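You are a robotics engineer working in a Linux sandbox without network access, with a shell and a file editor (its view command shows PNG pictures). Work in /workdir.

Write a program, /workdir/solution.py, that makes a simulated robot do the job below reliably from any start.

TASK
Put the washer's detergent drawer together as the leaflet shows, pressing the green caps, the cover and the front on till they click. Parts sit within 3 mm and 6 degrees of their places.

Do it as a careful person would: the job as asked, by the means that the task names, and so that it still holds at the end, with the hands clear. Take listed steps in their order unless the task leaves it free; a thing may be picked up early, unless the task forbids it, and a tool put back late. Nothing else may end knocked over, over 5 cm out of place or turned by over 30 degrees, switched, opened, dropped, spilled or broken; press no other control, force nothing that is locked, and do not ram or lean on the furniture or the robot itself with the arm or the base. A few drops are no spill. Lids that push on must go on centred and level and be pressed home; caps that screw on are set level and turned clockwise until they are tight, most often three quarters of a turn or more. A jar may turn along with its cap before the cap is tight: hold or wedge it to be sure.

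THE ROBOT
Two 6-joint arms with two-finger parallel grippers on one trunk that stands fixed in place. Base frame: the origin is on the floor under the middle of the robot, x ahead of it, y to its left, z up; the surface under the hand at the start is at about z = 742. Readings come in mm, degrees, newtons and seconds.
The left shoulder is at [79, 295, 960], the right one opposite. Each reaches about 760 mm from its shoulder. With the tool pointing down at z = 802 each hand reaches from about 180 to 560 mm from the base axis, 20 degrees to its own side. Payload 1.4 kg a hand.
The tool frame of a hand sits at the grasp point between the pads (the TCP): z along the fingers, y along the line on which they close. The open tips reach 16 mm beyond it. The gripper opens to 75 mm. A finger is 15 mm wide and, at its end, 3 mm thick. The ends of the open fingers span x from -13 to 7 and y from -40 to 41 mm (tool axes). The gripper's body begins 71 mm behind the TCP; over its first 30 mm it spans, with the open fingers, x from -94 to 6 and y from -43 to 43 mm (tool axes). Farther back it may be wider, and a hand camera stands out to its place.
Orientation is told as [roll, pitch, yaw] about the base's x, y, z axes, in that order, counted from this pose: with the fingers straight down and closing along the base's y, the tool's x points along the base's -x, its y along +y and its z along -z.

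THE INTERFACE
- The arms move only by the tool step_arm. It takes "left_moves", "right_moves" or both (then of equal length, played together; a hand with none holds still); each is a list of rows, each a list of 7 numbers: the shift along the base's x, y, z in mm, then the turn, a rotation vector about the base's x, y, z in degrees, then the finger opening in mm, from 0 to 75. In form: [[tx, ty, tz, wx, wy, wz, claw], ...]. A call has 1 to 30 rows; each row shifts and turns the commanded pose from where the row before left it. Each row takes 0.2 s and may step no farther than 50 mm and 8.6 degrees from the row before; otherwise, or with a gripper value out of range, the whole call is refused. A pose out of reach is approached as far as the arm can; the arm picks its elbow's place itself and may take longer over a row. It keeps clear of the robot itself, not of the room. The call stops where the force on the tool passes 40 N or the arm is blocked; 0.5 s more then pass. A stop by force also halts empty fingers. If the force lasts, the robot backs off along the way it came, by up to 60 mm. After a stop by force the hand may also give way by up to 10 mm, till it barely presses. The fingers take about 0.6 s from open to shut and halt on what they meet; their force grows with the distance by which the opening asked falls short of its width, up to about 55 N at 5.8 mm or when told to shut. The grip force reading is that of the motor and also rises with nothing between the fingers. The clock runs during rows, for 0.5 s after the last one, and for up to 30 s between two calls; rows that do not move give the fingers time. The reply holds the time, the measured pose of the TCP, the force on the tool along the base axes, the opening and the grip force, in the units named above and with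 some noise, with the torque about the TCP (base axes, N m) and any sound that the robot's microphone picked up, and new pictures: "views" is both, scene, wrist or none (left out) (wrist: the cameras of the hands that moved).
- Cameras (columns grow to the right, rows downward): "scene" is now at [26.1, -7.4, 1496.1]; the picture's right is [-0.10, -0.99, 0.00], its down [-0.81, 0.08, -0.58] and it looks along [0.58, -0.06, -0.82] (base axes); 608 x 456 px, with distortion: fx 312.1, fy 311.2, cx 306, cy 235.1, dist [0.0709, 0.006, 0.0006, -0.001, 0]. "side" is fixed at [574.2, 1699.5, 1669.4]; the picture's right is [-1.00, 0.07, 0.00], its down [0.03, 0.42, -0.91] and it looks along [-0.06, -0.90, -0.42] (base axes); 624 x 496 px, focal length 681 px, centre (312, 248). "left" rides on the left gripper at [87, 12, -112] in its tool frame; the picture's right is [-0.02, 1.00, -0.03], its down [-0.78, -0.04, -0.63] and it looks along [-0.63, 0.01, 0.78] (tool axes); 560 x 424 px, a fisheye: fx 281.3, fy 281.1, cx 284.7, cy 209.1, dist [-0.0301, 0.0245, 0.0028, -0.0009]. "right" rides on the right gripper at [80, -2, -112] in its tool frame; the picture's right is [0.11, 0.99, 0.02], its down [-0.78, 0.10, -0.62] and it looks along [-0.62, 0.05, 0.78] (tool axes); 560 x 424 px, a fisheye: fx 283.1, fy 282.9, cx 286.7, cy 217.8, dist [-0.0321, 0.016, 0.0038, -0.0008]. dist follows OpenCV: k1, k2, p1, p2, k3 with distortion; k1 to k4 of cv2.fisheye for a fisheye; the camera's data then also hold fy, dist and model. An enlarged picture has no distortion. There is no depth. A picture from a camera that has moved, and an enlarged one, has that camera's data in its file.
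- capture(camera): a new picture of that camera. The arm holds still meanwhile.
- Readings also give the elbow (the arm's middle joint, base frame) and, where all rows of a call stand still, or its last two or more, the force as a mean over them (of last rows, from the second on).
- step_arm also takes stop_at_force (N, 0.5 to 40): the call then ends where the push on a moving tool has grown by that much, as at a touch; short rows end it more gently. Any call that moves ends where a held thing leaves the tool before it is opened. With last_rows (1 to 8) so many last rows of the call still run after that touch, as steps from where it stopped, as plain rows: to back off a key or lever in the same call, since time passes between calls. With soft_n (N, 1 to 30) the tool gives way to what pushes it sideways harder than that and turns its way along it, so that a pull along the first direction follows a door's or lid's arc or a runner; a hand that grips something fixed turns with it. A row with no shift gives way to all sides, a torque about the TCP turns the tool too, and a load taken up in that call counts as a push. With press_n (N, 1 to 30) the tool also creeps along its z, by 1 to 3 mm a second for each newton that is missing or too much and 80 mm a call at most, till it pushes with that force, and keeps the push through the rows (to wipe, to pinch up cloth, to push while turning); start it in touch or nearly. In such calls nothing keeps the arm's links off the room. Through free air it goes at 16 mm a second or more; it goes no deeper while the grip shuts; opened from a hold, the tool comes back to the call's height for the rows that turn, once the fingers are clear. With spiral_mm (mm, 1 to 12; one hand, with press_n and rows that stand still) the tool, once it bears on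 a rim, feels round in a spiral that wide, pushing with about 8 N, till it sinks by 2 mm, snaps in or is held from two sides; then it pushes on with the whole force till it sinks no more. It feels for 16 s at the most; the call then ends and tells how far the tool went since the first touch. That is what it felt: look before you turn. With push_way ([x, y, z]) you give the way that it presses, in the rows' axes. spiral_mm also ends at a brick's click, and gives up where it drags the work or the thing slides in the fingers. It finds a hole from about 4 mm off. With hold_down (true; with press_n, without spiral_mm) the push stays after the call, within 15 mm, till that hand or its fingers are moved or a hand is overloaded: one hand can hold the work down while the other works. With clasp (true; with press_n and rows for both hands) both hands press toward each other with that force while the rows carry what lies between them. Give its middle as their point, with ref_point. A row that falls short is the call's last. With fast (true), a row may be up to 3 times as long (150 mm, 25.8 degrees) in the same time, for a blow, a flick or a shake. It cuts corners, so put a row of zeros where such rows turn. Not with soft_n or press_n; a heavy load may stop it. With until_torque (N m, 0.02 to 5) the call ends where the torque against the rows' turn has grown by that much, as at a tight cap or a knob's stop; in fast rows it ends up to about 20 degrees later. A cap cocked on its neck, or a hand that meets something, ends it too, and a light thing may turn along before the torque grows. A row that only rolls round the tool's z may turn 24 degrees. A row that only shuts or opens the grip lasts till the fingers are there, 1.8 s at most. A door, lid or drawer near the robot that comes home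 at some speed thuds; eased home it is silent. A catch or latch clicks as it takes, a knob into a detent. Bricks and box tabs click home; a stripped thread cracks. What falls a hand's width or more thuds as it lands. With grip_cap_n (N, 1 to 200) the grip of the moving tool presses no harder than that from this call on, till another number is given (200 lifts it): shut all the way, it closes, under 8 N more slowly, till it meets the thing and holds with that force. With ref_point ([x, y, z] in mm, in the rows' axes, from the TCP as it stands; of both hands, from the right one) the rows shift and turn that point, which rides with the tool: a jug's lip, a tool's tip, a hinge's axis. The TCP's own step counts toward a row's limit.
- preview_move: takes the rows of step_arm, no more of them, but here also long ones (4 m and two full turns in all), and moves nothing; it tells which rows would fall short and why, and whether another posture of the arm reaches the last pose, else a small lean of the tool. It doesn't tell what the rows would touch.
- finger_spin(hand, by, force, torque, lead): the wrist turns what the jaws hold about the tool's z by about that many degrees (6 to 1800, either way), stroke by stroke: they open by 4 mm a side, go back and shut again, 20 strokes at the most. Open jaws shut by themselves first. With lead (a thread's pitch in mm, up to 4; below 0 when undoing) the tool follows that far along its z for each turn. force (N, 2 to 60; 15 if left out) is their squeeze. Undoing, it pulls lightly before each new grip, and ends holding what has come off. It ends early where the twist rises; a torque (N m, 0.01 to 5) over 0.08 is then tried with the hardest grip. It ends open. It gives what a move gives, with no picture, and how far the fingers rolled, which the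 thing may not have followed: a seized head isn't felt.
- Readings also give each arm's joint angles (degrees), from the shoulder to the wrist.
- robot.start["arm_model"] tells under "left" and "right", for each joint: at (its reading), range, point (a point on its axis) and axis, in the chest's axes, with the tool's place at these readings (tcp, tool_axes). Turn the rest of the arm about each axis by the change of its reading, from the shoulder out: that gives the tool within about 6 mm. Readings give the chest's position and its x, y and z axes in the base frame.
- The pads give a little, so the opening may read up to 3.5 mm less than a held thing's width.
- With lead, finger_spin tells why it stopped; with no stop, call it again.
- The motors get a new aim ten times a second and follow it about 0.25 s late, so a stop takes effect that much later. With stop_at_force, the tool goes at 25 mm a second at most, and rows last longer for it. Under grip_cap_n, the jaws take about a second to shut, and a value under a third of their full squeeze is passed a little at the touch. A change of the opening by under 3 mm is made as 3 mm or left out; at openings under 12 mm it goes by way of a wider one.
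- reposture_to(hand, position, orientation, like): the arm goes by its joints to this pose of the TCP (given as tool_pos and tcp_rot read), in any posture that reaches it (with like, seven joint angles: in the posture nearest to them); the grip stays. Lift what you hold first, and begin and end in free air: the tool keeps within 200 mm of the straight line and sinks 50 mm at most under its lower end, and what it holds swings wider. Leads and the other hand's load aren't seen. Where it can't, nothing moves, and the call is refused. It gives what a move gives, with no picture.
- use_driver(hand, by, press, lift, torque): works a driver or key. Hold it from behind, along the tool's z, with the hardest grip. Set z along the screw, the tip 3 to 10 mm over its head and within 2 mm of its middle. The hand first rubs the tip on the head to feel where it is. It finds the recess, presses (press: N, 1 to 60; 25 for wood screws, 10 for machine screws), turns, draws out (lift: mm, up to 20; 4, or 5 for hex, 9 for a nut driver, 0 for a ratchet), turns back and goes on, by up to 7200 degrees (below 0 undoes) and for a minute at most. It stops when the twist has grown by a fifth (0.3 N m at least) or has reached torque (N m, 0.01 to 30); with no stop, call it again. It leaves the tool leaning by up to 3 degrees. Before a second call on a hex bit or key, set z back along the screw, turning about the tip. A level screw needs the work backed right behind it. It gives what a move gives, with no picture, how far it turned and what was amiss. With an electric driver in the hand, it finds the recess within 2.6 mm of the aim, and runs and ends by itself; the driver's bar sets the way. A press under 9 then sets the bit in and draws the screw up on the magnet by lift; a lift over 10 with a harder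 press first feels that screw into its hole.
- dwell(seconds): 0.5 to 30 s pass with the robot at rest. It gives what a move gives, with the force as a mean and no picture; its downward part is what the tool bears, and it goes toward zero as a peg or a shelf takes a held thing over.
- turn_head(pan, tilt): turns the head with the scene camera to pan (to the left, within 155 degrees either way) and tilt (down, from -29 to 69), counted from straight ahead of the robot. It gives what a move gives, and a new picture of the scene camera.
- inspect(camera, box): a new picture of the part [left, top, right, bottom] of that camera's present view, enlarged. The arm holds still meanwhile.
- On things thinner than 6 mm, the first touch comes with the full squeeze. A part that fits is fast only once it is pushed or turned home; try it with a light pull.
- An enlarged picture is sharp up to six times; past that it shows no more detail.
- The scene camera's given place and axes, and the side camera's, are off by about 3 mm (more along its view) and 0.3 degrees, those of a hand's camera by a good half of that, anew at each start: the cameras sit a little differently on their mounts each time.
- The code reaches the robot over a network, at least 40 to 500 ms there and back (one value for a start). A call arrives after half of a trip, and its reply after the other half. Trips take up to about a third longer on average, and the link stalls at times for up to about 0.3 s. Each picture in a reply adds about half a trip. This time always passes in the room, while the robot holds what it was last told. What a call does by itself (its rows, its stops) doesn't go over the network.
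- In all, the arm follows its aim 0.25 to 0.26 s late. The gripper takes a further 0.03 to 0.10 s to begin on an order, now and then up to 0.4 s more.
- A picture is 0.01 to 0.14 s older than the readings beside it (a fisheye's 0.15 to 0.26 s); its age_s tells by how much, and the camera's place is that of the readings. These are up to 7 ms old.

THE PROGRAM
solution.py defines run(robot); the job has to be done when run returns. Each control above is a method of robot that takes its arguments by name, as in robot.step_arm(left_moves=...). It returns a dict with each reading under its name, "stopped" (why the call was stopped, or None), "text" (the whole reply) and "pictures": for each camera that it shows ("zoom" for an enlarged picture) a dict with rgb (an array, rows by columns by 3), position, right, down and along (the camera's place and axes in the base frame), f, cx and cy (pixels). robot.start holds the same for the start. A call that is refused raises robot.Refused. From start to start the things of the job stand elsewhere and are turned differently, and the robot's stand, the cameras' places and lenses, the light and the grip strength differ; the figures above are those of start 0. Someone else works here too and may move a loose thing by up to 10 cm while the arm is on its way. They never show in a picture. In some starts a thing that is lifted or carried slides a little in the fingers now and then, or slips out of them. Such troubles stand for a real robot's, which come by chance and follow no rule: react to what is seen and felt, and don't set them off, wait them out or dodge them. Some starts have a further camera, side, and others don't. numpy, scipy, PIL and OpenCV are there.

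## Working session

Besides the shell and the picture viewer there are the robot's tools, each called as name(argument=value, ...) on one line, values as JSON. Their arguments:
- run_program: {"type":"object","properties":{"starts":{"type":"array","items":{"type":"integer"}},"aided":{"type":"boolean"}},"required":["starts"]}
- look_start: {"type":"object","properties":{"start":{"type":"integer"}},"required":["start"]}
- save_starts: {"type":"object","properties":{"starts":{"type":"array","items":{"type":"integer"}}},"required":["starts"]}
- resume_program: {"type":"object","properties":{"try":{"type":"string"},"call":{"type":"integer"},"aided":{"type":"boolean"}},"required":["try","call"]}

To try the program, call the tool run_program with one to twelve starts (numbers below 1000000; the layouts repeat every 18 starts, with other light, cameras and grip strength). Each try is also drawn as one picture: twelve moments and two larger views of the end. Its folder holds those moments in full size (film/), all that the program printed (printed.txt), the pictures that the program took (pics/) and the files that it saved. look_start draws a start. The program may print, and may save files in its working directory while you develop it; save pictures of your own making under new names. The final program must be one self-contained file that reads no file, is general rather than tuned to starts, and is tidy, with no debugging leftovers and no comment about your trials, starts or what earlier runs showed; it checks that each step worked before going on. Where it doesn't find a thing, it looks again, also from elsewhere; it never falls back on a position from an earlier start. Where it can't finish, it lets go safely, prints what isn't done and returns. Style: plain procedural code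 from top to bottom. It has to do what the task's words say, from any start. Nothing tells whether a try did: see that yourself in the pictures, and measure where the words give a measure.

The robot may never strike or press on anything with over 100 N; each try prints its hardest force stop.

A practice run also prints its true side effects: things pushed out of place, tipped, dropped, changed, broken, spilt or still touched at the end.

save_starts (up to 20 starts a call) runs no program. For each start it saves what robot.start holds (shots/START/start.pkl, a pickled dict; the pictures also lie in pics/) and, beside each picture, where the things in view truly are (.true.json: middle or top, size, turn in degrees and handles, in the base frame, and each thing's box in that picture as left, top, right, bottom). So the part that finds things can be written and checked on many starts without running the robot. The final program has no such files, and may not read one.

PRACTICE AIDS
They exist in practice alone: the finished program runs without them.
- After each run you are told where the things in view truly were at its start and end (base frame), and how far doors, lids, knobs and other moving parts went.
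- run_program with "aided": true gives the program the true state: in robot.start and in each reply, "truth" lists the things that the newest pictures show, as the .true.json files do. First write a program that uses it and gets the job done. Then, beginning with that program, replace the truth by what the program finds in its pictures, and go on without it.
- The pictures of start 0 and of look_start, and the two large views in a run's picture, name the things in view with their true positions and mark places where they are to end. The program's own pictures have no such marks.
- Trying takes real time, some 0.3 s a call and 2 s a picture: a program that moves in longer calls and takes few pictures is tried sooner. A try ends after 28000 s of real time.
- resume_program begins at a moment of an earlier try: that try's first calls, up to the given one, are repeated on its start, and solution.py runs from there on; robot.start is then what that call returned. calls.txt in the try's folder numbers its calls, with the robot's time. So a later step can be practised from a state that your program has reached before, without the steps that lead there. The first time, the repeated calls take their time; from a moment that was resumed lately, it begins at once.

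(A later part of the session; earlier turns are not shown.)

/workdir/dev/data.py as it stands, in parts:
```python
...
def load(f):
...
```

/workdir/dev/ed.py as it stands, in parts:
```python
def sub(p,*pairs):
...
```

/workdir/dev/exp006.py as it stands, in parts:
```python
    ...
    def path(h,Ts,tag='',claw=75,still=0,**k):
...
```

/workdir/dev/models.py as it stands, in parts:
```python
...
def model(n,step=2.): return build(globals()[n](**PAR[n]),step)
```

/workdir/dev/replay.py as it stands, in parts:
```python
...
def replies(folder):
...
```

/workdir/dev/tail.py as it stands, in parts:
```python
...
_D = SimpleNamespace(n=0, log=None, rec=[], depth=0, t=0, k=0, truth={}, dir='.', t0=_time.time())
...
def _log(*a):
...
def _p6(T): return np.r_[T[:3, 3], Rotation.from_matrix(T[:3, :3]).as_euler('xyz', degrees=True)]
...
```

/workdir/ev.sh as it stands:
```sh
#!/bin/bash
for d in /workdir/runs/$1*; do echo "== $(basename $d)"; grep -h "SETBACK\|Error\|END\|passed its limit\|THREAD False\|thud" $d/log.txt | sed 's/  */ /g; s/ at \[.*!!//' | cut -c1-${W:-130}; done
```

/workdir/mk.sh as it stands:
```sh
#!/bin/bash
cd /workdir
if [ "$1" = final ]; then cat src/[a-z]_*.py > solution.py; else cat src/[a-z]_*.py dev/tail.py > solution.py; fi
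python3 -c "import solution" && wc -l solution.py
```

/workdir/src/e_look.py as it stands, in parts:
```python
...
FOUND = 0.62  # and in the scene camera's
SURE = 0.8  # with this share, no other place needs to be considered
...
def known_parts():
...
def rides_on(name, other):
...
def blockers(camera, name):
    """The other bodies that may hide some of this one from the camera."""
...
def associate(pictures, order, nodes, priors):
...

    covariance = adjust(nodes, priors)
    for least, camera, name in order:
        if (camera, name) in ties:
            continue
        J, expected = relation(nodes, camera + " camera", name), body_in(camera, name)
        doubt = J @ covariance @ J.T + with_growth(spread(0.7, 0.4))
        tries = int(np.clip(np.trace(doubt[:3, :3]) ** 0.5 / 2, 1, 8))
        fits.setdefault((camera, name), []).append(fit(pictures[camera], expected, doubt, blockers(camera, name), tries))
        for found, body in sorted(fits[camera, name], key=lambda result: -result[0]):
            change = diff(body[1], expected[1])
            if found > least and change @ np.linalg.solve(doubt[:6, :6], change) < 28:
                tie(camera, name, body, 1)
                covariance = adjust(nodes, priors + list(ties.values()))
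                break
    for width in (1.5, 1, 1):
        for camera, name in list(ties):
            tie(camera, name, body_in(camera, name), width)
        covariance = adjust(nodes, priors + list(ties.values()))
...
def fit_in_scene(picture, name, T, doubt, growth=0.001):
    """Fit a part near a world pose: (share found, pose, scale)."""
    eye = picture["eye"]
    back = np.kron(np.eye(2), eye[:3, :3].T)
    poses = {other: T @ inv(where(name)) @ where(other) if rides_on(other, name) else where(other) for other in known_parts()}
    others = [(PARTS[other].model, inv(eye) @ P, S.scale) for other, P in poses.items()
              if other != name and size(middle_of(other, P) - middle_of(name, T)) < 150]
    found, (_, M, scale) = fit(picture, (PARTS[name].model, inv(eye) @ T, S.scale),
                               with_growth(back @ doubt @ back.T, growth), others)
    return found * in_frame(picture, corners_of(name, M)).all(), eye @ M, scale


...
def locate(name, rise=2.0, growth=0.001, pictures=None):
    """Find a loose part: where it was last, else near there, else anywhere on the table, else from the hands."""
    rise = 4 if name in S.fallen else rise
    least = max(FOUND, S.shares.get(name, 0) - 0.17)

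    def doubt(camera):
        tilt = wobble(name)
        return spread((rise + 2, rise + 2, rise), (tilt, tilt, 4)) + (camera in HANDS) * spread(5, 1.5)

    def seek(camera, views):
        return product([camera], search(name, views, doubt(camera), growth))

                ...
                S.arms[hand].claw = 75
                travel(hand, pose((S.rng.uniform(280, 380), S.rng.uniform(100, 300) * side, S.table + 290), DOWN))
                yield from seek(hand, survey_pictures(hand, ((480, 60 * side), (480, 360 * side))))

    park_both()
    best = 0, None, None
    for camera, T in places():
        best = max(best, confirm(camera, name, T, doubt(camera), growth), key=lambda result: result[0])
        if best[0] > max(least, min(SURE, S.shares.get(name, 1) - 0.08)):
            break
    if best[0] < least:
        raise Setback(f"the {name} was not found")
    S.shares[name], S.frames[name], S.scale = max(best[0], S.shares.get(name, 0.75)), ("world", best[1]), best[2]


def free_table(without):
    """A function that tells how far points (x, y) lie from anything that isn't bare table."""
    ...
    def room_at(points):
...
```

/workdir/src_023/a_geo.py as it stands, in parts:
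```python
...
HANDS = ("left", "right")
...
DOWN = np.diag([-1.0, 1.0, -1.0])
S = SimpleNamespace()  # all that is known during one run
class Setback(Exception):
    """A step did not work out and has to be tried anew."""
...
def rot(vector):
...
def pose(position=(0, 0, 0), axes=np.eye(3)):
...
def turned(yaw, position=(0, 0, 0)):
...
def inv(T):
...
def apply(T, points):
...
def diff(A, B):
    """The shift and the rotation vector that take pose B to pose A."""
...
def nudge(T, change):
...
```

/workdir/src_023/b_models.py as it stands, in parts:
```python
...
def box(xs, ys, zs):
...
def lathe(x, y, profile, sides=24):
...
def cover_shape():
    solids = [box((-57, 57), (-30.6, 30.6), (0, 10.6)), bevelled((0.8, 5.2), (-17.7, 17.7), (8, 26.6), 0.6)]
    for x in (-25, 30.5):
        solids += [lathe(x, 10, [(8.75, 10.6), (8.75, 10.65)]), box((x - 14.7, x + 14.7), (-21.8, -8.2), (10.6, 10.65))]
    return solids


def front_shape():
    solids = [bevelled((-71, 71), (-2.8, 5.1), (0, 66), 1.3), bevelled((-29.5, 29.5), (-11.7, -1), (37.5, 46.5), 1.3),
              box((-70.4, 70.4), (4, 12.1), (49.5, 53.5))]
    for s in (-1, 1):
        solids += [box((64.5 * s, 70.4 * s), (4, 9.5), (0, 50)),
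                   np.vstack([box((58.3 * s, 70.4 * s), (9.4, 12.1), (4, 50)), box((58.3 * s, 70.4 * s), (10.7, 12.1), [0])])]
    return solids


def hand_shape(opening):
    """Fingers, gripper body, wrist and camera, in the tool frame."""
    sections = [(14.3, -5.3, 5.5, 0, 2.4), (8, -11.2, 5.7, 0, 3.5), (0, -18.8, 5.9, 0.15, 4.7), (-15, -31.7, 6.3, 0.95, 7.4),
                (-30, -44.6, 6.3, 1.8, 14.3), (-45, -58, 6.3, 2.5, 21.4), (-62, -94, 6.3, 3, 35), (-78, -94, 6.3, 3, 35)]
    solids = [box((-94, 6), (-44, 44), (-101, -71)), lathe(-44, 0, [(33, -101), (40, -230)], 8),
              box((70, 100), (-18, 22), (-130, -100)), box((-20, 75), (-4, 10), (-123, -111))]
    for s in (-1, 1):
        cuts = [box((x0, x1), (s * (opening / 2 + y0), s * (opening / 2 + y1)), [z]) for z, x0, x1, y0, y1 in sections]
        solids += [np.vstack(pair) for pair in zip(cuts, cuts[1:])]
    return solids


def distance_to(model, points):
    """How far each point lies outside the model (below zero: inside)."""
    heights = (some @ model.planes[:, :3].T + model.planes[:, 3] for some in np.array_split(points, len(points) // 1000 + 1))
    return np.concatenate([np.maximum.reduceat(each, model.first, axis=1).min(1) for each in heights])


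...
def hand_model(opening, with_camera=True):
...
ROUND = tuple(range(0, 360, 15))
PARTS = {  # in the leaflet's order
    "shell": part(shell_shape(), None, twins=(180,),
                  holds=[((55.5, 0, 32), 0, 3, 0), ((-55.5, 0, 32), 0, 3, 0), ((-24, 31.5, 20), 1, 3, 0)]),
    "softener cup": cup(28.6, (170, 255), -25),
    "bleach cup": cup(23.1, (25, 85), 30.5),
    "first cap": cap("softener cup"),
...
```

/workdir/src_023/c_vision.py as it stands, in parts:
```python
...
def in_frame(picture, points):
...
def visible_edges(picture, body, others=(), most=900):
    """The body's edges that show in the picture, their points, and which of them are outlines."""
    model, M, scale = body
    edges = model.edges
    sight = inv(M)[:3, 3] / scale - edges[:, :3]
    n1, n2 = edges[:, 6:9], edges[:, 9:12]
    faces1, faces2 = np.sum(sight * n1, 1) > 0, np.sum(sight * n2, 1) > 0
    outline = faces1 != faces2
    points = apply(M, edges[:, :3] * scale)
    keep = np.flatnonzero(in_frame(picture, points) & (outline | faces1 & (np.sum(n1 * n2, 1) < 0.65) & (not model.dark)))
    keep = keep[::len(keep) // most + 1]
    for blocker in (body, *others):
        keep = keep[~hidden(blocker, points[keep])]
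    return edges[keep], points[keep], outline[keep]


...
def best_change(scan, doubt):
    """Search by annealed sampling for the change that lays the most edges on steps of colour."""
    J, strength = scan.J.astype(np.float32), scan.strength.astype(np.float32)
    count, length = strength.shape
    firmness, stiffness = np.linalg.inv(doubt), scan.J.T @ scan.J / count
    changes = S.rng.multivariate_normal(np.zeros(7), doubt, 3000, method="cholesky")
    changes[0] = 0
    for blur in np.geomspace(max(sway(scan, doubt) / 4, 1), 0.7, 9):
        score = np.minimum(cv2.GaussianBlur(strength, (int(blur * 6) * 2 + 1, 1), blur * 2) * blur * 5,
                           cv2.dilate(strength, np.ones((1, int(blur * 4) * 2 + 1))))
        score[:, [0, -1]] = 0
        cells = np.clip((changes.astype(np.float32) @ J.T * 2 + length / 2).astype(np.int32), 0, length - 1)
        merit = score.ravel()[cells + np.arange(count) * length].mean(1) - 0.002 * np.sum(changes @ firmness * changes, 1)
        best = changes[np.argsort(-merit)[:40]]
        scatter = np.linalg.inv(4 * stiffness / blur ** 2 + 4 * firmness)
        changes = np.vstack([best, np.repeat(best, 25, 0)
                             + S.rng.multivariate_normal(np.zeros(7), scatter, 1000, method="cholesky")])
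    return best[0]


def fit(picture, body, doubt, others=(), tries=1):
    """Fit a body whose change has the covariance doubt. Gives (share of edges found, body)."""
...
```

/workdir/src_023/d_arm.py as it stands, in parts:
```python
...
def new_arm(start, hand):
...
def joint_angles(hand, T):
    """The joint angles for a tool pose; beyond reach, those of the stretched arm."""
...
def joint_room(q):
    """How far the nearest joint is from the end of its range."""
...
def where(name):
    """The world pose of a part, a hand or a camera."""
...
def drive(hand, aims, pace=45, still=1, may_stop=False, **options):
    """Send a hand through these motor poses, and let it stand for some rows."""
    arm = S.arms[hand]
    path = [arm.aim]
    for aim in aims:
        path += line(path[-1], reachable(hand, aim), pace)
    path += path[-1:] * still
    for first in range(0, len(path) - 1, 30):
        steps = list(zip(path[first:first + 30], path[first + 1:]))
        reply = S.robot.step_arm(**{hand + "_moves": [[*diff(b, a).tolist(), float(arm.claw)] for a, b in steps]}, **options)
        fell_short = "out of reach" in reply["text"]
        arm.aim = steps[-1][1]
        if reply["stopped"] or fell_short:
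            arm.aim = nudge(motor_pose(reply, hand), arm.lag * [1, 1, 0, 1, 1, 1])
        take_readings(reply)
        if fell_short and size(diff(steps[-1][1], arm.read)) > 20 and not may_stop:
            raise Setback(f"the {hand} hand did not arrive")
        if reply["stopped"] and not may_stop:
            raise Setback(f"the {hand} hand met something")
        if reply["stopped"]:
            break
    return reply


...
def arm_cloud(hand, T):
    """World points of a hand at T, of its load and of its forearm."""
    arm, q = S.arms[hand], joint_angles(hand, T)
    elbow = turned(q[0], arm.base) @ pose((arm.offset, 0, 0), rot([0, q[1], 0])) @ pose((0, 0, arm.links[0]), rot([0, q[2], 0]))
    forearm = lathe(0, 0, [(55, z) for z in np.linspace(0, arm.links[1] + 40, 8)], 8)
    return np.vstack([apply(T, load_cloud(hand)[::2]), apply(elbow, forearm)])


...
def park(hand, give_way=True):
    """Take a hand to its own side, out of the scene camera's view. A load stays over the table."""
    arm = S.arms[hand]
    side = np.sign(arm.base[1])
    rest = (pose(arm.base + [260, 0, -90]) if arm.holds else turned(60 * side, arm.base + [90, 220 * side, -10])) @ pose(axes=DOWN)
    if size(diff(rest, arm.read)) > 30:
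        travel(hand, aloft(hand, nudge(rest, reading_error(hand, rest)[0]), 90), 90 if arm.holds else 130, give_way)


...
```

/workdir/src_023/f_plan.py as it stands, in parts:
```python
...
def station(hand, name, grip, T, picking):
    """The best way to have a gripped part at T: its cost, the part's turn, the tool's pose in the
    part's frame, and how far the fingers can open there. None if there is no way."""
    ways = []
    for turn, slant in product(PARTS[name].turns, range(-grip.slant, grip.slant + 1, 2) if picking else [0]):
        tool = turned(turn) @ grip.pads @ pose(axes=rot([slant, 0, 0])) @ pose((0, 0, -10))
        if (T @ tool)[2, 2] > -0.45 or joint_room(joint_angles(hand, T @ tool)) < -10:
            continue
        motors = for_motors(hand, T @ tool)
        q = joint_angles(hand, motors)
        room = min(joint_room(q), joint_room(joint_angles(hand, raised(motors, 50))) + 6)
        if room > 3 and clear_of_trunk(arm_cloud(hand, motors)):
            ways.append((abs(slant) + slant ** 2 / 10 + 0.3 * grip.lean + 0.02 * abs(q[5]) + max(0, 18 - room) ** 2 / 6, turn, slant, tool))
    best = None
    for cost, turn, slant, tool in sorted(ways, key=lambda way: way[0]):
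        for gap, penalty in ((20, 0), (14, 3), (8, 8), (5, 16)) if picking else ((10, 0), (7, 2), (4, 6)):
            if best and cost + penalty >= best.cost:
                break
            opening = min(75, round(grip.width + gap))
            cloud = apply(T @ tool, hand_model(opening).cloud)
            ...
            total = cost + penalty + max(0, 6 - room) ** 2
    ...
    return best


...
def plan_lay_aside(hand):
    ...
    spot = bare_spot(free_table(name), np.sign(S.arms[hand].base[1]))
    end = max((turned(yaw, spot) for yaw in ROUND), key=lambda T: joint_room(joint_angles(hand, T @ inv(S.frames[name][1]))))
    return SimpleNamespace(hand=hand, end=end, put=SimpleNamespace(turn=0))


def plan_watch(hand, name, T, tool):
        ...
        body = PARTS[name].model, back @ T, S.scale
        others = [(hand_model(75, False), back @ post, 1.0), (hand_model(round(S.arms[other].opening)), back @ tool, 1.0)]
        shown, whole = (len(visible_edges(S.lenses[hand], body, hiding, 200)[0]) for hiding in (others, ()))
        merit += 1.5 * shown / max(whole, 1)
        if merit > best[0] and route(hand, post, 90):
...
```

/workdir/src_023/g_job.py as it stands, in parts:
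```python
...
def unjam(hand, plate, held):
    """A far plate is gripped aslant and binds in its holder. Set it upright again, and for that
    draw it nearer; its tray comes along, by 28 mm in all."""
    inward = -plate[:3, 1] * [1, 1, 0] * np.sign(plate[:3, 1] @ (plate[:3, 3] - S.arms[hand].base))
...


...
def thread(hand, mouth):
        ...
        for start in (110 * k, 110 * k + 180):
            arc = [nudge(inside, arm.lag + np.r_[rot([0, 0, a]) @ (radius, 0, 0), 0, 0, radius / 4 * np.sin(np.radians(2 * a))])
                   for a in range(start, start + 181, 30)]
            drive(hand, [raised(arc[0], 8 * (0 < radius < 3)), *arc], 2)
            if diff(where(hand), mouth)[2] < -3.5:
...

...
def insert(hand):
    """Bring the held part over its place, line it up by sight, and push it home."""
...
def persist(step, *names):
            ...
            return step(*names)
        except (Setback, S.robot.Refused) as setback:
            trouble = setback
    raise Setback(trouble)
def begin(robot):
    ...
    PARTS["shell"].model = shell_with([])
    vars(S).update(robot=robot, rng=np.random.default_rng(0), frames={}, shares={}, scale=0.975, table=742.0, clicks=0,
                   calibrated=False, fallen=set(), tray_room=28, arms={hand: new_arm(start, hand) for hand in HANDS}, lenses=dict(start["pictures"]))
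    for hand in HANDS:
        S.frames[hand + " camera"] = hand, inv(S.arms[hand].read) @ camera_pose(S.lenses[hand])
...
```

```bash
cd /workdir && python3 - <<'E'
import sys; sys.path.insert(0,'dev')
from ed import *
sub('e_look.py','least = max(FOUND, S.shares.get(name, 0) - 0.17)','least = np.clip(S.shares.get(name, 0) - 0.17, FOUND, 0.76)',
'if best[0] > max(least, min(SURE, S.shares.get(name, 1) - 0.08)):','if best[0] > min(SURE, S.shares.get(name, 1) - 0.08):',
'''        fits.setdefault((camera, name), []).append(fit(pictures[camera], expected, doubt, blockers(camera, name), tries))
        for found, body in sorted(fits[camera, name], key=lambda result: -result[0]):
''','''        results = fits.setdefault((camera, name), [])
        results.append(fit(pictures[camera], expected, doubt, blockers(camera, name), tries))
        for found, body in sorted(results, key=lambda result: -result[0]):
''',
'''    poses = {other: T @ inv(where(name)) @ where(other) if rides_on(other, name) else where(other) for other in known_parts()}
''','''    poses = {other: T @ inv(where(name)) @ where(other) if rides_on(other, name) else where(other)
             for other in known_parts()}
''')
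sub('b_models.py','''        solids += [lathe(x, 10, [(8.75, 10.6), (8.75, 10.65)]), box((x - 14.7, x + 14.7), (-21.8, -8.2), (10.6, 10.65))]
''','''        solids += [lathe(x, 10, [(8.75, 10.6), (8.75, 10.65)]),
                   box((x - 14.7, x + 14.7), (-21.8, -8.2), (10.6, 10.65))]
''',
'''        solids += [box((64.5 * s, 70.4 * s), (4, 9.5), (0, 50)),
                   np.vstack([box((58.3 * s, 70.4 * s), (9.4, 12.1), (4, 50)), box((58.3 * s, 70.4 * s), (10.7, 12.1), [0])])]
''','''        lip = 58.3 * s, 70.4 * s
        solids += [box((64.5 * s, 70.4 * s), (4, 9.5), (0, 50)),
                   np.vstack([box(lip, (9.4, 12.1), (4, 50)), box(lip, (10.7, 12.1), [0])])]
''',
'''    sections = [(14.3, -5.3, 5.5, 0, 2.4), (8, -11.2, 5.7, 0, 3.5), (0, -18.8, 5.9, 0.15, 4.7), (-15, -31.7, 6.3, 0.95, 7.4),
                (-30, -44.6, 6.3, 1.8, 14.3), (-45, -58, 6.3, 2.5, 21.4), (-62, -94, 6.3, 3, 35), (-78, -94, 6.3, 3, 35)]
''','''    sections = [(14.3, -5.3, 5.5, 0, 2.4), (8, -11.2, 5.7, 0, 3.5), (0, -18.8, 5.9, 0.15, 4.7),
                (-15, -31.7, 6.3, 0.95, 7.4), (-30, -44.6, 6.3, 1.8, 14.3), (-45, -58, 6.3, 2.5, 21.4),
                (-62, -94, 6.3, 3, 35), (-78, -94, 6.3, 3, 35)]
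''',
'''    heights = (some @ model.planes[:, :3].T + model.planes[:, 3] for some in np.array_split(points, len(points) // 1000 + 1))
''','''    batches = np.array_split(points, len(points) // 1000 + 1)
    heights = (batch @ model.planes[:, :3].T + model.planes[:, 3] for batch in batches)
''')
sub('c_vision.py','''    keep = np.flatnonzero(in_frame(picture, points) & (outline | faces1 & (np.sum(n1 * n2, 1) < 0.65) & (not model.dark)))
''','''    crease = faces1 & (np.sum(n1 * n2, 1) < 0.65) & (not model.dark)
    keep = np.flatnonzero(in_frame(picture, points) & (outline | crease))
''',
'''        merit = score.ravel()[cells + np.arange(count) * length].mean(1) - 0.002 * np.sum(changes @ firmness * changes, 1)
''','''        merit = score.ravel()[cells + np.arange(count) * length].mean(1)
        merit = merit - 0.002 * np.sum(changes @ firmness * changes, 1)
''')
sub('d_arm.py','''        reply = S.robot.step_arm(**{hand + "_moves": [[*diff(b, a).tolist(), float(arm.claw)] for a, b in steps]}, **options)
''','''        rows = [[*diff(b, a).tolist(), float(arm.claw)] for a, b in steps]
        reply = S.robot.step_arm(**{hand + "_moves": rows}, **options)
''',
'''    elbow = turned(q[0], arm.base) @ pose((arm.offset, 0, 0), rot([0, q[1], 0])) @ pose((0, 0, arm.links[0]), rot([0, q[2], 0]))
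''','''    shoulder = turned(q[0], arm.base) @ pose((arm.offset, 0, 0), rot([0, q[1], 0]))
    elbow = shoulder @ pose((0, 0, arm.links[0]), rot([0, q[2], 0]))
''',
'''    rest = (pose(arm.base + [260, 0, -90]) if arm.holds else turned(60 * side, arm.base + [90, 220 * side, -10])) @ pose(axes=DOWN)
''','''    yaw, place = (0, (260, 0, -90)) if arm.holds else (60 * side, (90, 220 * side, -10))
    rest = turned(yaw, arm.base + place) @ pose(axes=DOWN)
''')
sub('f_plan.py','''            ways.append((abs(slant) + slant ** 2 / 10 + 0.3 * grip.lean + 0.02 * abs(q[5]) + max(0, 18 - room) ** 2 / 6, turn, slant, tool))
''','''            cost = abs(slant) + slant ** 2 / 10 + 0.3 * grip.lean + 0.02 * abs(q[5]) + max(0, 18 - room) ** 2 / 6
            ways.append((cost, turn, slant, tool))
''',
'''    end = max((turned(yaw, spot) for yaw in ROUND), key=lambda T: joint_room(joint_angles(hand, T @ inv(S.frames[name][1]))))
''','''    tool = inv(S.frames[name][1])
    end = max((turned(yaw, spot) for yaw in ROUND), key=lambda T: joint_room(joint_angles(hand, T @ tool)))
''',
'''        others = [(hand_model(75, False), back @ post, 1.0), (hand_model(round(S.arms[other].opening)), back @ tool, 1.0)]
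''','''        others = [(hand_model(75, False), back @ post, 1.0),
                  (hand_model(round(S.arms[other].opening)), back @ tool, 1.0)]
''')
sub('g_job.py','''            arc = [nudge(inside, arm.lag + np.r_[rot([0, 0, a]) @ (radius, 0, 0), 0, 0, radius / 4 * np.sin(np.radians(2 * a))])
                   for a in range(start, start + 181, 30)]
''','''            arc = [nudge(inside, arm.lag + radius * np.array([np.cos(a), np.sin(a), 0, 0, 0, np.sin(2 * a) / 4]))
                   for a in np.radians(range(start, start + 181, 30))]
''',
'''    vars(S).update(robot=robot, rng=np.random.default_rng(0), frames={}, shares={}, scale=0.975, table=742.0, clicks=0,
                   calibrated=False, fallen=set(), tray_room=28, arms={hand: new_arm(start, hand) for hand in HANDS}, lenses=dict(start["pictures"]))
''','''    S.robot, S.rng = robot, np.random.default_rng(0)
    S.arms = {hand: new_arm(start, hand) for hand in HANDS}
    S.lenses = dict(start["pictures"])
    S.frames = {}  # for each part, hand and camera: what it rides on, and its pose there
    S.shares = {}  # for each part: the best share of its edges that a search has found
    S.fallen = set()  # the parts that have left the fingers and may lie tilted
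    S.scale, S.table, S.calibrated = 0.975, 742.0, False  # rough guesses until they are measured
    S.clicks = 0
    S.tray_room = 28  # how far the plates' tray may still be drawn along
''',
'''    draw it nearer; its tray comes along, by 28 mm in all."""''','''    draw it nearer; its tray comes along a little."""''',
'except (Setback, S.robot.Refused) as setback:\n            trouble','except (Setback, S.robot.Refused, ValueError) as setback:\n            trouble')
E
./mk.sh; awk 'length>120 {print FILENAME": "FNR": "length}' src/*.py
cat > dev/unused.py <<'E'
import ast,re,sys,glob
s=''.join(open(f).read() for f in sorted(glob.glob('/workdir/src/[a-z]_*.py'))); t=ast.parse(s)
for n in t.body:
    names=[n.name] if isinstance(n,(ast.FunctionDef,ast.ClassDef)) else [x.id for x in getattr(n,'targets',[]) if isinstance(x,ast.Name)] if isinstance(n,ast.Assign) else [a.asname or a.name for a in n.names] if isinstance(n,(ast.Import,ast.ImportFrom)) else []
    for k in names:
        if sum(isinstance(x,ast.Name) and x.id==k and isinstance(x.ctx,ast.Load) for x in ast.walk(t))==0: print('unused',k)
    if isinstance(n,ast.FunctionDef):
        st={x.id for x in ast.walk(n) if isinstance(x,ast.Name) and isinstance(x.ctx,ast.Store)}|{a.arg for x in ast.walk(n) if isinstance(x,ast.arguments) for a in x.args}
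        ld={x.id for x in ast.walk(n) if isinstance(x,ast.Name) and isinstance(x.ctx,ast.Load)}
        for k in st-ld-{'_'}: print('unused local',n.name,k)
at_s={x.attr for x in ast.walk(t) if isinstance(x,ast.Attribute) and isinstance(x.ctx,ast.Store)}|{k.arg for x in ast.walk(t) if isinstance(x,ast.Call) and getattr(x.func,'id','')=='SimpleNamespace' for k in x.keywords}
at_l={x.attr for x in ast.walk(t) if isinstance(x,ast.Attribute) and isinstance(x.ctx,ast.Load)}
print('attrs never read',at_s-at_l)
E
python3 dev/unused.py
```

```text
1663 solution.py
unused run
attrs never read set()
```

```bash
cd /workdir && python3 - <<'E'
import sys; sys.path[:0]=['/workdir/dev']
import pickle
for s in (58,59):
    r=pickle.load(open(f'runs/023_start{s}/replies.pkl','rb'))[2]; print(r['left_tool_pos'], r['pictures']['scene']['position'], r['pictures']['scene']['f'])
E
```

```text
[322.5, 225.0, 993.6] [  25.8    2.1 1495.3] 288.4
[311.2, 243.4, 1026.6] [  27.2    2.8 1497. ] 262.6
```

```bash
cd /workdir && cat > dev/inject.py <<'E'
_D.blind = set(); _D.restage = set(); _D.stuck = {}; _D.displace = False
_c0, _p0, _i0, _b0, _pb0 = confirm, plan_carry, insert, begin, plan_bench
def begin(robot):
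    f = robot.start['pictures']['scene']['f']
    if abs(f - 288.4) < .05 or abs(f - 262.6) < .05:
        _D.blind = {'front', 'bleach cup'}; _D.restage = {'front', 'cover', 'sieve'}; _D.stuck = {'second cap': 3}
    else: _D.displace = True
    _b0(robot)
def plan_bench():
    plan = _pb0()
    if not _D.displace: return plan
    r = np.random.default_rng(); room_at = free_table('shell'); outline = PARTS["shell"].model.cloud * S.scale
    for k in range(200):
        a = r.uniform(0, 6.283); d = r.uniform(70, 100)
        T = pose((d * np.cos(a), d * np.sin(a), 0)) @ plan.end @ turned(r.uniform(-20, 20))
        if room_at(apply(T, outline)) > 10:
            p = _p0('shell', where('shell'), T)
            if p: _log('DISPLACED', _p6(plan.end), _p6(T)); return p
    return plan
def confirm(cam, name, *a):
    r = _c0(cam, name, *a)
    return (r[0] * 0.5, *r[1:]) if cam == 'scene' and name in _D.blind and name not in S.frames else r
def plan_carry(name, *a):
    import sys
    if name in _D.restage and sys._getframe(1).f_code.co_name == 'fit_part': _D.restage.remove(name); return None
    return _p0(name, *a)
def insert(hand):
    n = S.arms[hand].holds
    if _D.stuck.get(n): _D.stuck[n] -= 1; raise Setback('injected')
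    return _i0(hand)
E
./mk.sh
```

```text
1663 solution.py
```

run_program(starts=[58,59,73,74,76,78,79,80])

```text
start 58: the program ran to its end; ended at 1140 s after 478 calls; force stops 0; side effects: none; picture: runs/024_start58/film.png
truly, at the start (base frame, mm): detergent drawer shell middle [506.0, 29.0, 758.0], turned 96.0 degrees; softener cup middle [539.0, 174.0, 760.0], turned 96.0 degrees; bleach cup middle [559.0, 257.0, 760.0], turned 24.0 degrees; liquid gate middle [602.0, -225.0, 767.0], turned -106.0 degrees; powder sieve middle [469.0, 180.0, 766.0], turned 34.0 degrees; siphon cap middle [468.0, 295.0, 764.0], turned -68.0 degrees; siphon cap middle [481.0, 245.0, 764.0], turned -133.0 degrees; cup cover middle [530.0, -243.0, 750.0], turned 96.0 degrees; drawer front middle [649.0, -217.0, 769.0], turned -80.0 degrees; grey cup tray middle [517.0, 218.0, 742.0], turned -92.0 degrees; grey panel tray middle [584.0, -228.0, 741.0], turned -80.0 degrees; green t-shirt middle [518.0, 544.0, 768.0], its own corners (two of the hem, then the upper outer ends) [[438.0, 541.0, 736.0], [511.0, 566.0, 735.0], [545.0, 448.0, 734.0], [452.0, 610.0, 736.0]], the middle of its top edge [616.0, 501.0, 735.0], 17% lying open
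truly, at the end (base frame, mm): detergent drawer shell middle [352.0, -4.0, 758.0], turned 46.0 degrees; softener cup middle [292.0, 20.0, 760.0], turned 46.0 degrees; bleach cup middle [330.0, 59.0, 760.0], turned 46.0 degrees; liquid gate middle [373.0, -24.0, 767.0], turned 46.0 degrees; powder sieve middle [394.0, -45.0, 766.0], turned -95.0 degrees; siphon cap middle [285.0, 27.0, 771.0], turned -119.0 degrees; siphon cap middle [323.0, 66.0, 771.0], turned -144.0 degrees; cup cover middle [309.0, 38.0, 788.0], turned 46.0 degrees; drawer front middle [421.0, -70.0, 766.0], turned 46.0 degrees; green t-shirt middle [518.0, 544.0, 768.0], its own corners (two of the hem, then the upper outer ends) [[438.0, 541.0, 736.0], [511.0, 566.0, 735.0], [545.0, 448.0, 734.0], [452.0, 610.0, 736.0]], the middle of its top edge [616.0, 501.0, 735.0], 17% lying open
calls 478 cpu 274s wall 1615s

start 59: the program ran to its end; ended at 1130 s after 512 calls; force stops 0; side effects: none; picture: runs/024_start59/film.png
truly, at the start (base frame, mm): detergent drawer shell middle [538.0, 49.0, 760.0], turned -180.0 degrees; softener cup middle [510.0, 285.0, 762.0], turned -169.0 degrees; bleach cup middle [491.0, 354.0, 762.0], turned -81.0 degrees; liquid gate middle [537.0, -191.0, 769.0], turned 81.0 degrees; powder sieve middle [451.0, 257.0, 768.0], turned -14.0 degrees; siphon cap middle [427.0, 337.0, 766.0], turned -82.0 degrees; siphon cap middle [429.0, 296.0, 766.0], turned -133.0 degrees; cup cover middle [446.0, -174.0, 752.0], turned 84.0 degrees; drawer front middle [568.0, -197.0, 771.0], turned -92.0 degrees; grey cup tray middle [484.0, 312.0, 744.0], turned -76.0 degrees; grey panel tray middle [504.0, -195.0, 743.0], turned -92.0 degrees
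truly, at the end (base frame, mm): detergent drawer shell middle [330.0, -3.0, 760.0], turned -136.0 degrees; softener cup middle [388.0, -28.0, 762.0], turned -135.0 degrees; bleach cup middle [350.0, -65.0, 762.0], turned -136.0 degrees; liquid gate middle [310.0, 17.0, 769.0], turned 44.0 degrees; powder sieve middle [290.0, 38.0, 768.0], turned -48.0 degrees; siphon cap middle [394.0, -35.0, 773.0], turned -35.0 degrees; siphon cap middle [357.0, -72.0, 773.0], turned 89.0 degrees; cup cover middle [370.0, -45.0, 789.0], turned -135.0 degrees; drawer front middle [266.0, 63.0, 768.0], turned -136.0 degrees; green t-shirt middle [549.0, 604.0, 771.0], its own corners (two of the hem, then the upper outer ends) [[469.0, 608.0, 739.0], [544.0, 626.0, 737.0], [567.0, 505.0, 737.0], [489.0, 676.0, 739.0]], the middle of its top edge [642.0, 551.0, 737.0], 17% lying open; grey cup tray middle [484.0, 312.0, 744.0], turned -76.0 degrees
calls 512 cpu 349s wall 1682s

start 73: the program ran to its end; ended at 1293 s after 515 calls; force stops 0; side effects: none; picture: runs/024_start73/film.png
truly, at the start (base frame, mm): detergent drawer shell middle [543.0, -11.0, 766.0], turned 74.0 degrees; softener cup middle [536.0, 239.0, 768.0], turned 80.0 degrees; bleach cup middle [536.0, 327.0, 768.0], turned 63.0 degrees; liquid gate middle [604.0, -218.0, 776.0], turned 87.0 degrees; powder sieve middle [453.0, 220.0, 775.0], turned 11.0 degrees; siphon cap middle [450.0, 331.0, 773.0], turned -39.0 degrees; siphon cap middle [486.0, 290.0, 773.0], turned -72.0 degrees; cup cover middle [547.0, -208.0, 759.0], turned 96.0 degrees; drawer front middle [653.0, -220.0, 778.0], turned -93.0 degrees; grey panel tray middle [586.0, -217.0, 749.0], turned -93.0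 degrees; green t-shirt middle [573.0, 569.0, 777.0], its own corners (two of the hem, then the upper outer ends) [[493.0, 569.0, 745.0], [567.0, 591.0, 743.0], [596.0, 472.0, 742.0], [509.0, 638.0, 744.0]], the middle of its top edge [669.0, 522.0, 743.0], 17% lying open
truly, at the end (base frame, mm): detergent drawer shell middle [414.0, 27.0, 766.0], turned 62.0 degrees; softener cup middle [349.0, 34.0, 768.0], turned 62.0 degrees; bleach cup middle [375.0, 83.0, 768.0], turned 62.0 degrees; liquid gate middle [440.0, 13.0, 776.0], turned -118.0 degrees; powder sieve middle [467.0, 0.0, 775.0], turned 41.0 degrees; siphon cap middle [367.0, 87.0, 780.0], turned -76.0 degrees; siphon cap middle [341.0, 38.0, 780.0], turned -148.0 degrees; cup cover middle [361.0, 56.0, 797.0], turned 63.0 degrees; drawer front middle [363.0, -181.0, 774.0], turned 30.0 degrees
Stopped because the front had to be set down for a new grip. Not fitted: front.
calls 515 cpu 781s wall 2181s

start 74: the program ran to its end; ended at 1295 s after 557 calls; force stops 0; side effects: none; picture: runs/024_start74/film.png
truly, at the start (base frame, mm): detergent drawer shell middle [548.0, 109.0, 773.0], turned 92.0 degrees; softener cup middle [511.0, 271.0, 775.0], turned 155.0 degrees; bleach cup middle [487.0, 357.0, 775.0], turned -140.0 degrees; liquid gate middle [467.0, -189.0, 783.0], turned 91.0 degrees; powder sieve middle [439.0, 246.0, 782.0], turned -169.0 degrees; siphon cap middle [405.0, 376.0, 780.0], turned 52.0 degrees; siphon cap middle [430.0, 338.0, 780.0], turned 59.0 degrees; cup cover middle [394.0, -208.0, 766.0], turned 97.0 degrees; drawer front middle [496.0, -188.0, 785.0], turned -84.0 degrees; grey cup tray middle [474.0, 307.0, 758.0], turned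 -86.0 degrees; grey panel tray middle [450.0, -189.0, 757.0], turned -89.0 degrees; green t-shirt middle [544.0, 634.0, 784.0], its own corners (two of the hem, then the upper outer ends) [[464.0, 640.0, 752.0], [540.0, 656.0, 751.0], [559.0, 535.0, 750.0], [486.0, 707.0, 752.0]], the middle of its top edge [636.0, 579.0, 751.0], 17% lying open
truly, at the end (base frame, mm): detergent drawer shell middle [353.0, 160.0, 773.0], turned 35.0 degrees; softener cup middle [299.0, 194.0, 775.0], turned 35.0 degrees; bleach cup middle [343.0, 225.0, 775.0], turned 35.0 degrees; liquid gate middle [466.0, -188.0, 783.0], turned 91.0 degrees; powder sieve middle [439.0, 246.0, 782.0], turned -169.0 degrees; siphon cap middle [338.0, 232.0, 787.0], turned 3.0 degrees; siphon cap middle [294.0, 202.0, 787.0], turned 6.0 degrees; cup cover middle [268.0, -217.0, 762.0], turned 44.0 degrees; drawer front middle [496.0, -188.0, 785.0], turned -84.0 degrees; carousel arm middle [346.0, 611.0, 586.0], turned -92.0 degrees; grey cup tray middle [474.0, 307.0, 758.0], turned -86.0 degrees; carousel arm middle [379.0, 610.0, 586.0], turned -92.0 degrees; green t-shirt middle [544.0, 634.0, 784.0], its own corners (two of the hem, then the upper outer ends) [[464.0, 640.0, 752.0], [540.0, 656.0, 751.0], [559.0, 535.0, 750.0], [486.0, 707.0, 752.0]], the middle of its top edge [636.0, 579.0, 751.0], 17% lying open; carousel arm middle [411.0, 609.0, 586.0], turned -92.0 degrees
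Stopped because the cover does not go home. Not fitted: cover, sieve, gate, front.
calls 557 cpu 265s wall 1976s

start 76: the program ran to its end; ended at 928 s after 422 calls; force stops 0; side effects: none; picture: runs/024_start76/film.png
truly, at the start (base frame, mm): detergent drawer shell middle [506.0, 29.0, 758.0], turned 96.0 degrees; softener cup middle [539.0, 174.0, 760.0], turned 96.0 degrees; bleach cup middle [559.0, 257.0, 760.0], turned 24.0 degrees; liquid gate middle [602.0, -226.0, 767.0], turned -106.0 degrees; powder sieve middle [469.0, 180.0, 766.0], turned 34.0 degrees; siphon cap middle [468.0, 295.0, 764.0], turned -68.0 degrees; siphon cap middle [481.0, 245.0, 764.0], turned -134.0 degrees; cup cover middle [530.0, -243.0, 750.0], turned 96.0 degrees; drawer front middle [649.0, -218.0, 769.0], turned -80.0 degrees; grey cup tray middle [517.0, 217.0, 742.0], turned -92.0 degrees; green t-shirt middle [518.0, 544.0, 768.0], its own corners (two of the hem, then the upper outer ends) [[438.0, 541.0, 736.0], [512.0, 566.0, 735.0], [546.0, 448.0, 734.0], [452.0, 610.0, 736.0]], the middle of its top edge [616.0, 501.0, 735.0], 17% lying open; grey panel tray middle [584.0, -229.0, 741.0], turned -80.0 degrees
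truly, at the end (base frame, mm): detergent drawer shell middle [354.0, -100.0, 758.0], turned -113.0 degrees; softener cup middle [419.0, -101.0, 760.0], turned -113.0 degrees; bleach cup middle [398.0, -151.0, 760.0], turned -113.0 degrees; liquid gate middle [327.0, -88.0, 767.0], turned 67.0 degrees; powder sieve middle [300.0, -77.0, 766.0], turned -38.0 degrees; siphon cap middle [428.0, -104.0, 771.0], turned -100.0 degrees; siphon cap middle [407.0, -154.0, 772.0], turned -166.0 degrees; cup cover middle [409.0, -123.0, 788.0], turned -113.0 degrees; drawer front middle [267.0, -63.0, 766.0], turned -113.0 degrees; green t-shirt middle [518.0, 544.0, 768.0], its own corners (two of the hem, then the upper outer ends) [[438.0, 541.0, 736.0], [512.0, 566.0, 735.0], [546.0, 448.0, 734.0], [452.0, 610.0, 736.0]], the middle of its top edge [616.0, 501.0, 735.0], 17% lying open
calls 422 cpu 196s wall 1345s

start 78: the program ran to its end; ended at 886 s after 403 calls; force stops 0; side effects: none; picture: runs/024_start78/film.png
truly, at the start (base frame, mm): detergent drawer shell middle [531.0, 60.0, 760.0], turned -173.0 degrees; softener cup middle [578.0, 233.0, 762.0], turned 108.0 degrees; bleach cup middle [539.0, 298.0, 762.0], turned -10.0 degrees; liquid gate middle [487.0, -186.0, 770.0], turned 89.0 degrees; powder sieve middle [482.0, 208.0, 769.0], turned -85.0 degrees; siphon cap middle [457.0, 308.0, 767.0], turned -163.0 degrees; siphon cap middle [477.0, 254.0, 767.0], turned 179.0 degrees; cup cover middle [435.0, -208.0, 753.0], turned 97.0 degrees; drawer front middle [548.0, -188.0, 772.0], turned -91.0 degrees; grey panel tray middle [483.0, -187.0, 744.0], turned -91.0 degrees; green t-shirt middle [590.0, 607.0, 771.0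], its own corners (two of the hem, then the upper outer ends) [[511.0, 615.0, 739.0], [587.0, 629.0, 738.0], [604.0, 507.0, 737.0], [534.0, 682.0, 739.0]], the middle of its top edge [681.0, 550.0, 738.0], 17% lying open; grey cup tray middle [526.0, 270.0, 745.0], turned -81.0 degrees
truly, at the end (base frame, mm): detergent drawer shell middle [393.0, 74.0, 760.0], turned -132.0 degrees; softener cup middle [453.0, 52.0, 762.0], turned -132.0 degrees; bleach cup middle [416.0, 12.0, 762.0], turned -132.0 degrees; liquid gate middle [371.0, 93.0, 770.0], turned 48.0 degrees; powder sieve middle [349.0, 113.0, 769.0], turned -101.0 degrees; siphon cap middle [423.0, 6.0, 774.0], turned -116.0 degrees; siphon cap middle [460.0, 46.0, 774.0], turned -120.0 degrees; cup cover middle [436.0, 34.0, 790.0], turned -132.0 degrees; drawer front middle [324.0, 137.0, 769.0], turned -132.0 degrees
calls 403 cpu 245s wall 1340s

start 79: the program ran to its end; ended at 928 s after 390 calls; force stops 0; side effects: none; picture: runs/024_start79/film.png
truly, at the start (base frame, mm): detergent drawer shell middle [535.0, 67.0, 763.0], turned -7.0 degrees; softener cup middle [547.0, 233.0, 765.0], turned 0.0 degrees; bleach cup middle [572.0, 313.0, 765.0], turned -18.0 degrees; liquid gate middle [552.0, -184.0, 773.0], turned 102.0 degrees; powder sieve middle [463.0, 262.0, 772.0], turned 58.0 degrees; siphon cap middle [493.0, 356.0, 770.0], turned -1.0 degrees; siphon cap middle [464.0, 322.0, 770.0], turned 26.0 degrees; cup cover middle [499.0, -194.0, 756.0], turned 100.0 degrees; drawer front middle [611.0, -182.0, 775.0], turned -76.0 degrees; grey panel tray middle [547.0, -198.0, 746.0], turned -76.0 degrees; green t-shirt middle [551.0, 604.0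, 774.0], its own corners (two of the hem, then the upper outer ends) [[471.0, 605.0, 742.0], [546.0, 626.0, 740.0], [573.0, 506.0, 740.0], [489.0, 673.0, 741.0]], the middle of its top edge [646.0, 555.0, 740.0], 17% lying open
truly, at the end (base frame, mm): detergent drawer shell middle [364.0, 117.0, 763.0], turned -147.0 degrees; softener cup middle [418.0, 81.0, 765.0], turned -147.0 degrees; bleach cup middle [372.0, 51.0, 765.0], turned -147.0 degrees; liquid gate middle [347.0, 142.0, 773.0], turned 33.0 degrees; powder sieve middle [331.0, 167.0, 772.0], turned 35.0 degrees; siphon cap middle [378.0, 42.0, 777.0], turned -86.0 degrees; siphon cap middle [424.0, 72.0, 777.0], turned -56.0 degrees; cup cover middle [397.0, 67.0, 794.0], turned -146.0 degrees; drawer front middle [312.0, 197.0, 772.0], turned -147.0 degrees; green t-shirt middle [551.0, 604.0, 774.0], its own corners (two of the hem, then the upper outer ends) [[471.0, 605.0, 742.0], [546.0, 626.0, 740.0], [573.0, 506.0, 740.0], [489.0, 673.0, 741.0]], the middle of its top edge [646.0, 555.0, 740.0], 17% lying open
calls 390 cpu 264s wall 1430s

start 80: the program ran to its end; ended at 1455 s after 568 calls; force stops 0; side effects: none; picture: runs/024_start80/film.png
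truly, at the start (base frame, mm): detergent drawer shell middle [517.0, 34.0, 772.0], turned 179.0 degrees; softener cup middle [571.0, 203.0, 774.0], turned -101.0 degrees; bleach cup middle [588.0, 285.0, 774.0], turned -91.0 degrees; liquid gate middle [605.0, -202.0, 782.0], turned -69.0 degrees; powder sieve middle [490.0, 202.0, 781.0], turned -1.0 degrees; siphon cap middle [503.0, 332.0, 779.0], turned -151.0 degrees; siphon cap middle [517.0, 267.0, 779.0], turned -116.0 degrees; cup cover middle [544.0, -207.0, 765.0], turned -81.0 degrees; drawer front middle [659.0, -218.0, 784.0], turned -96.0 degrees; green t-shirt middle [537.0, 585.0, 783.0], its own corners (two of the hem, then the upper outer ends) [[457.0, 580.0, 751.0], [530.0, 606.0, 749.0], [566.0, 489.0, 749.0], [469.0, 649.0, 750.0]], the middle of its top edge [635.0, 543.0, 749.0], 17% lying open; grey panel tray middle [593.0, -212.0, 756.0], turned -96.0 degrees; grey cup tray middle [541.0, 255.0, 757.0], turned -95.0 degrees
truly, at the end (base frame, mm): detergent drawer shell middle [409.0, 52.0, 772.0], turned 54.0 degrees; softener cup middle [346.0, 68.0, 774.0], turned 54.0 degrees; bleach cup middle [379.0, 112.0, 774.0], turned 54.0 degrees; liquid gate middle [433.0, 34.0, 782.0], turned -126.0 degrees; powder sieve middle [457.0, 17.0, 781.0], turned -116.0 degrees; siphon cap middle [371.0, 118.0, 786.0], turned 175.0 degrees; siphon cap middle [338.0, 74.0, 786.0], turned -107.0 degrees; cup cover middle [361.0, 87.0, 803.0], turned 54.0 degrees; drawer front middle [365.0, -220.0, 780.0], turned 30.0 degrees; green t-shirt middle [537.0, 585.0, 783.0], its own corners (two of the hem, then the upper outer ends) [[457.0, 580.0, 751.0], [530.0, 606.0, 749.0], [566.0, 489.0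, 749.0], [469.0, 649.0, 750.0]], the middle of its top edge [635.0, 543.0, 749.0], 17% lying open
Stopped because the front had to be set down for a new grip. Not fitted: front.
calls 568 cpu 737s wall 2298s
```

```bash
cd /workdir && ./ev.sh 024_start74; ./lg.sh 024_start74 | grep -n "cover" | sed -n 4,30p | cut -c1-220
```

```text
== 024_start74
[121 329s] SETBACK fit_part the bleach cup had to be set down for a new grip
[163 430s] THREAD False 15 [0.4 0.6 3.1 0.1] [-0.2 0.7 -0.2 0.1] [-0.2 0.7 -0.2 0.1] [-0.5 -0.4 -0.1 -0.1] [-0.4 0.1 0.1 0.0] [-0.
[297 675s] SETBACK insert the cover does not go home
[327 750s] SETBACK insert the cover does not go home
[357 824s] SETBACK insert the cover does not go home
[409 935s] SETBACK insert the cover does not go home
[437 1000s] SETBACK insert the cover does not go home
[465 1071s] SETBACK insert the cover does not go home
[516 1187s] SETBACK insert the cover does not go home
[546 1263s] SETBACK insert the cover does not go home
[557 1295s] END cpu 265s wall 1976s
204:254 > fit_part cover
206:254 > pick cover
207:256 REG ['right'] {'cover': 0.92} (0.2s)
208:256 cover [391.4 -206.1 759.0 -0.1 0.4 97.3] moved [0.3 -0.2 0.1 0 0.1 0.2]
209:258 REG ['right'] {'cover': 0.93} (0.2s)
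210:258 cover [391.6 -206.0 759.0 0 0.3 97.3] moved [0.2 0.1 0 0 0.1 0]
211:270 REG ['right'] {'cover': 0.95} (0.2s)
212:270 cover [385.2 -207.9 769.0 1.9 0.5 97.3] moved [0.8 0 4.3 0.1 0.8 0.1]
213:270 > insert cover
215:276 REG ['left', 'right'] {'shell': 0.88, 'cover': 0.88} (2.8s)
217:276 cover [325.1 161.3 828.8 -1.1 1.9 26.8] moved [-0.1 0 0 -0.2 -0.2 -0.1] VS SEAT [-5.5 -11.8 35.4 -0.6 2.0 -0.4]
218:279 REG ['left', 'right'] {'shell': 0.86, 'cover': 0.88} (1.6s)
220:279 cover [324.6 172.5 824.4 -0.4 0.6 26.9] moved [0 0 0 0.1 0 0.1] VS SEAT [-0.9 -1.5 31.1 0.1 0.7 -0.4]
222:288 REG ['left', 'right'] {'shell': 0.87, 'cover': 0.89} (1.3s)
224:288 cover [324.3 172.8 798.9 -0.8 0 27.4] moved [-0.1 0 0.1 0 -0.1 0] VS SEAT [-1.0 -0.9 5.5 -0.3 0 0.1]
230:297 REG ['left', 'right'] {'shell': 0.66, 'cover': 0.82} (1.7s)
232:297 cover [325.2 181.7 796.2 -0.7 -0.4 26.7] moved [-1.2 -0.4 -0.4 1.0 -2.7 0.2] VS SEAT [1.7 2.5 3.7 -0.1 -0.2 -1.4]
233:297 SETBACK insert the cover does not go home
236:301 > fit_part cover
237:301 > insert cover
239:305 REG ['left', 'right'] {'shell': 0.86, 'cover': 0.87} (3.0s)
241:305 cover [324.3 178.5 826.4 -1.1 -0.4 27.8] moved [-0.1 0.4 -0.1 -1.1 -0.6 -0.3] VS SEAT [0.5 -4.9 32.9 -0.8 -0.3 -0.9]
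242:308 REG ['left', 'right'] {'shell': 0.85, 'cover': 0.85} (1.5s)
244:308 cover [321.0 180.2 816.9 -0.8 0.9 28.3] moved [0 0 -0.1 0.1 -0.4 0] VS SEAT [-1.9 -1.4 23.2 -0.6 1.0 -0.4]
246:317 REG ['left', 'right'] {'shell': 0.82, 'cover': 0.83} (1.7s)
248:317 cover [321.4 183.0 804.9 0.2 -0.3 28.6] moved [0 0 0 0 0.1 0] VS SEAT [-0.3 0.9 11.2 0.4 -0.3 -0.1]
253:327 REG ['left', 'right'] {'shell': 0.86, 'cover': 0.82} (1.6s)
```

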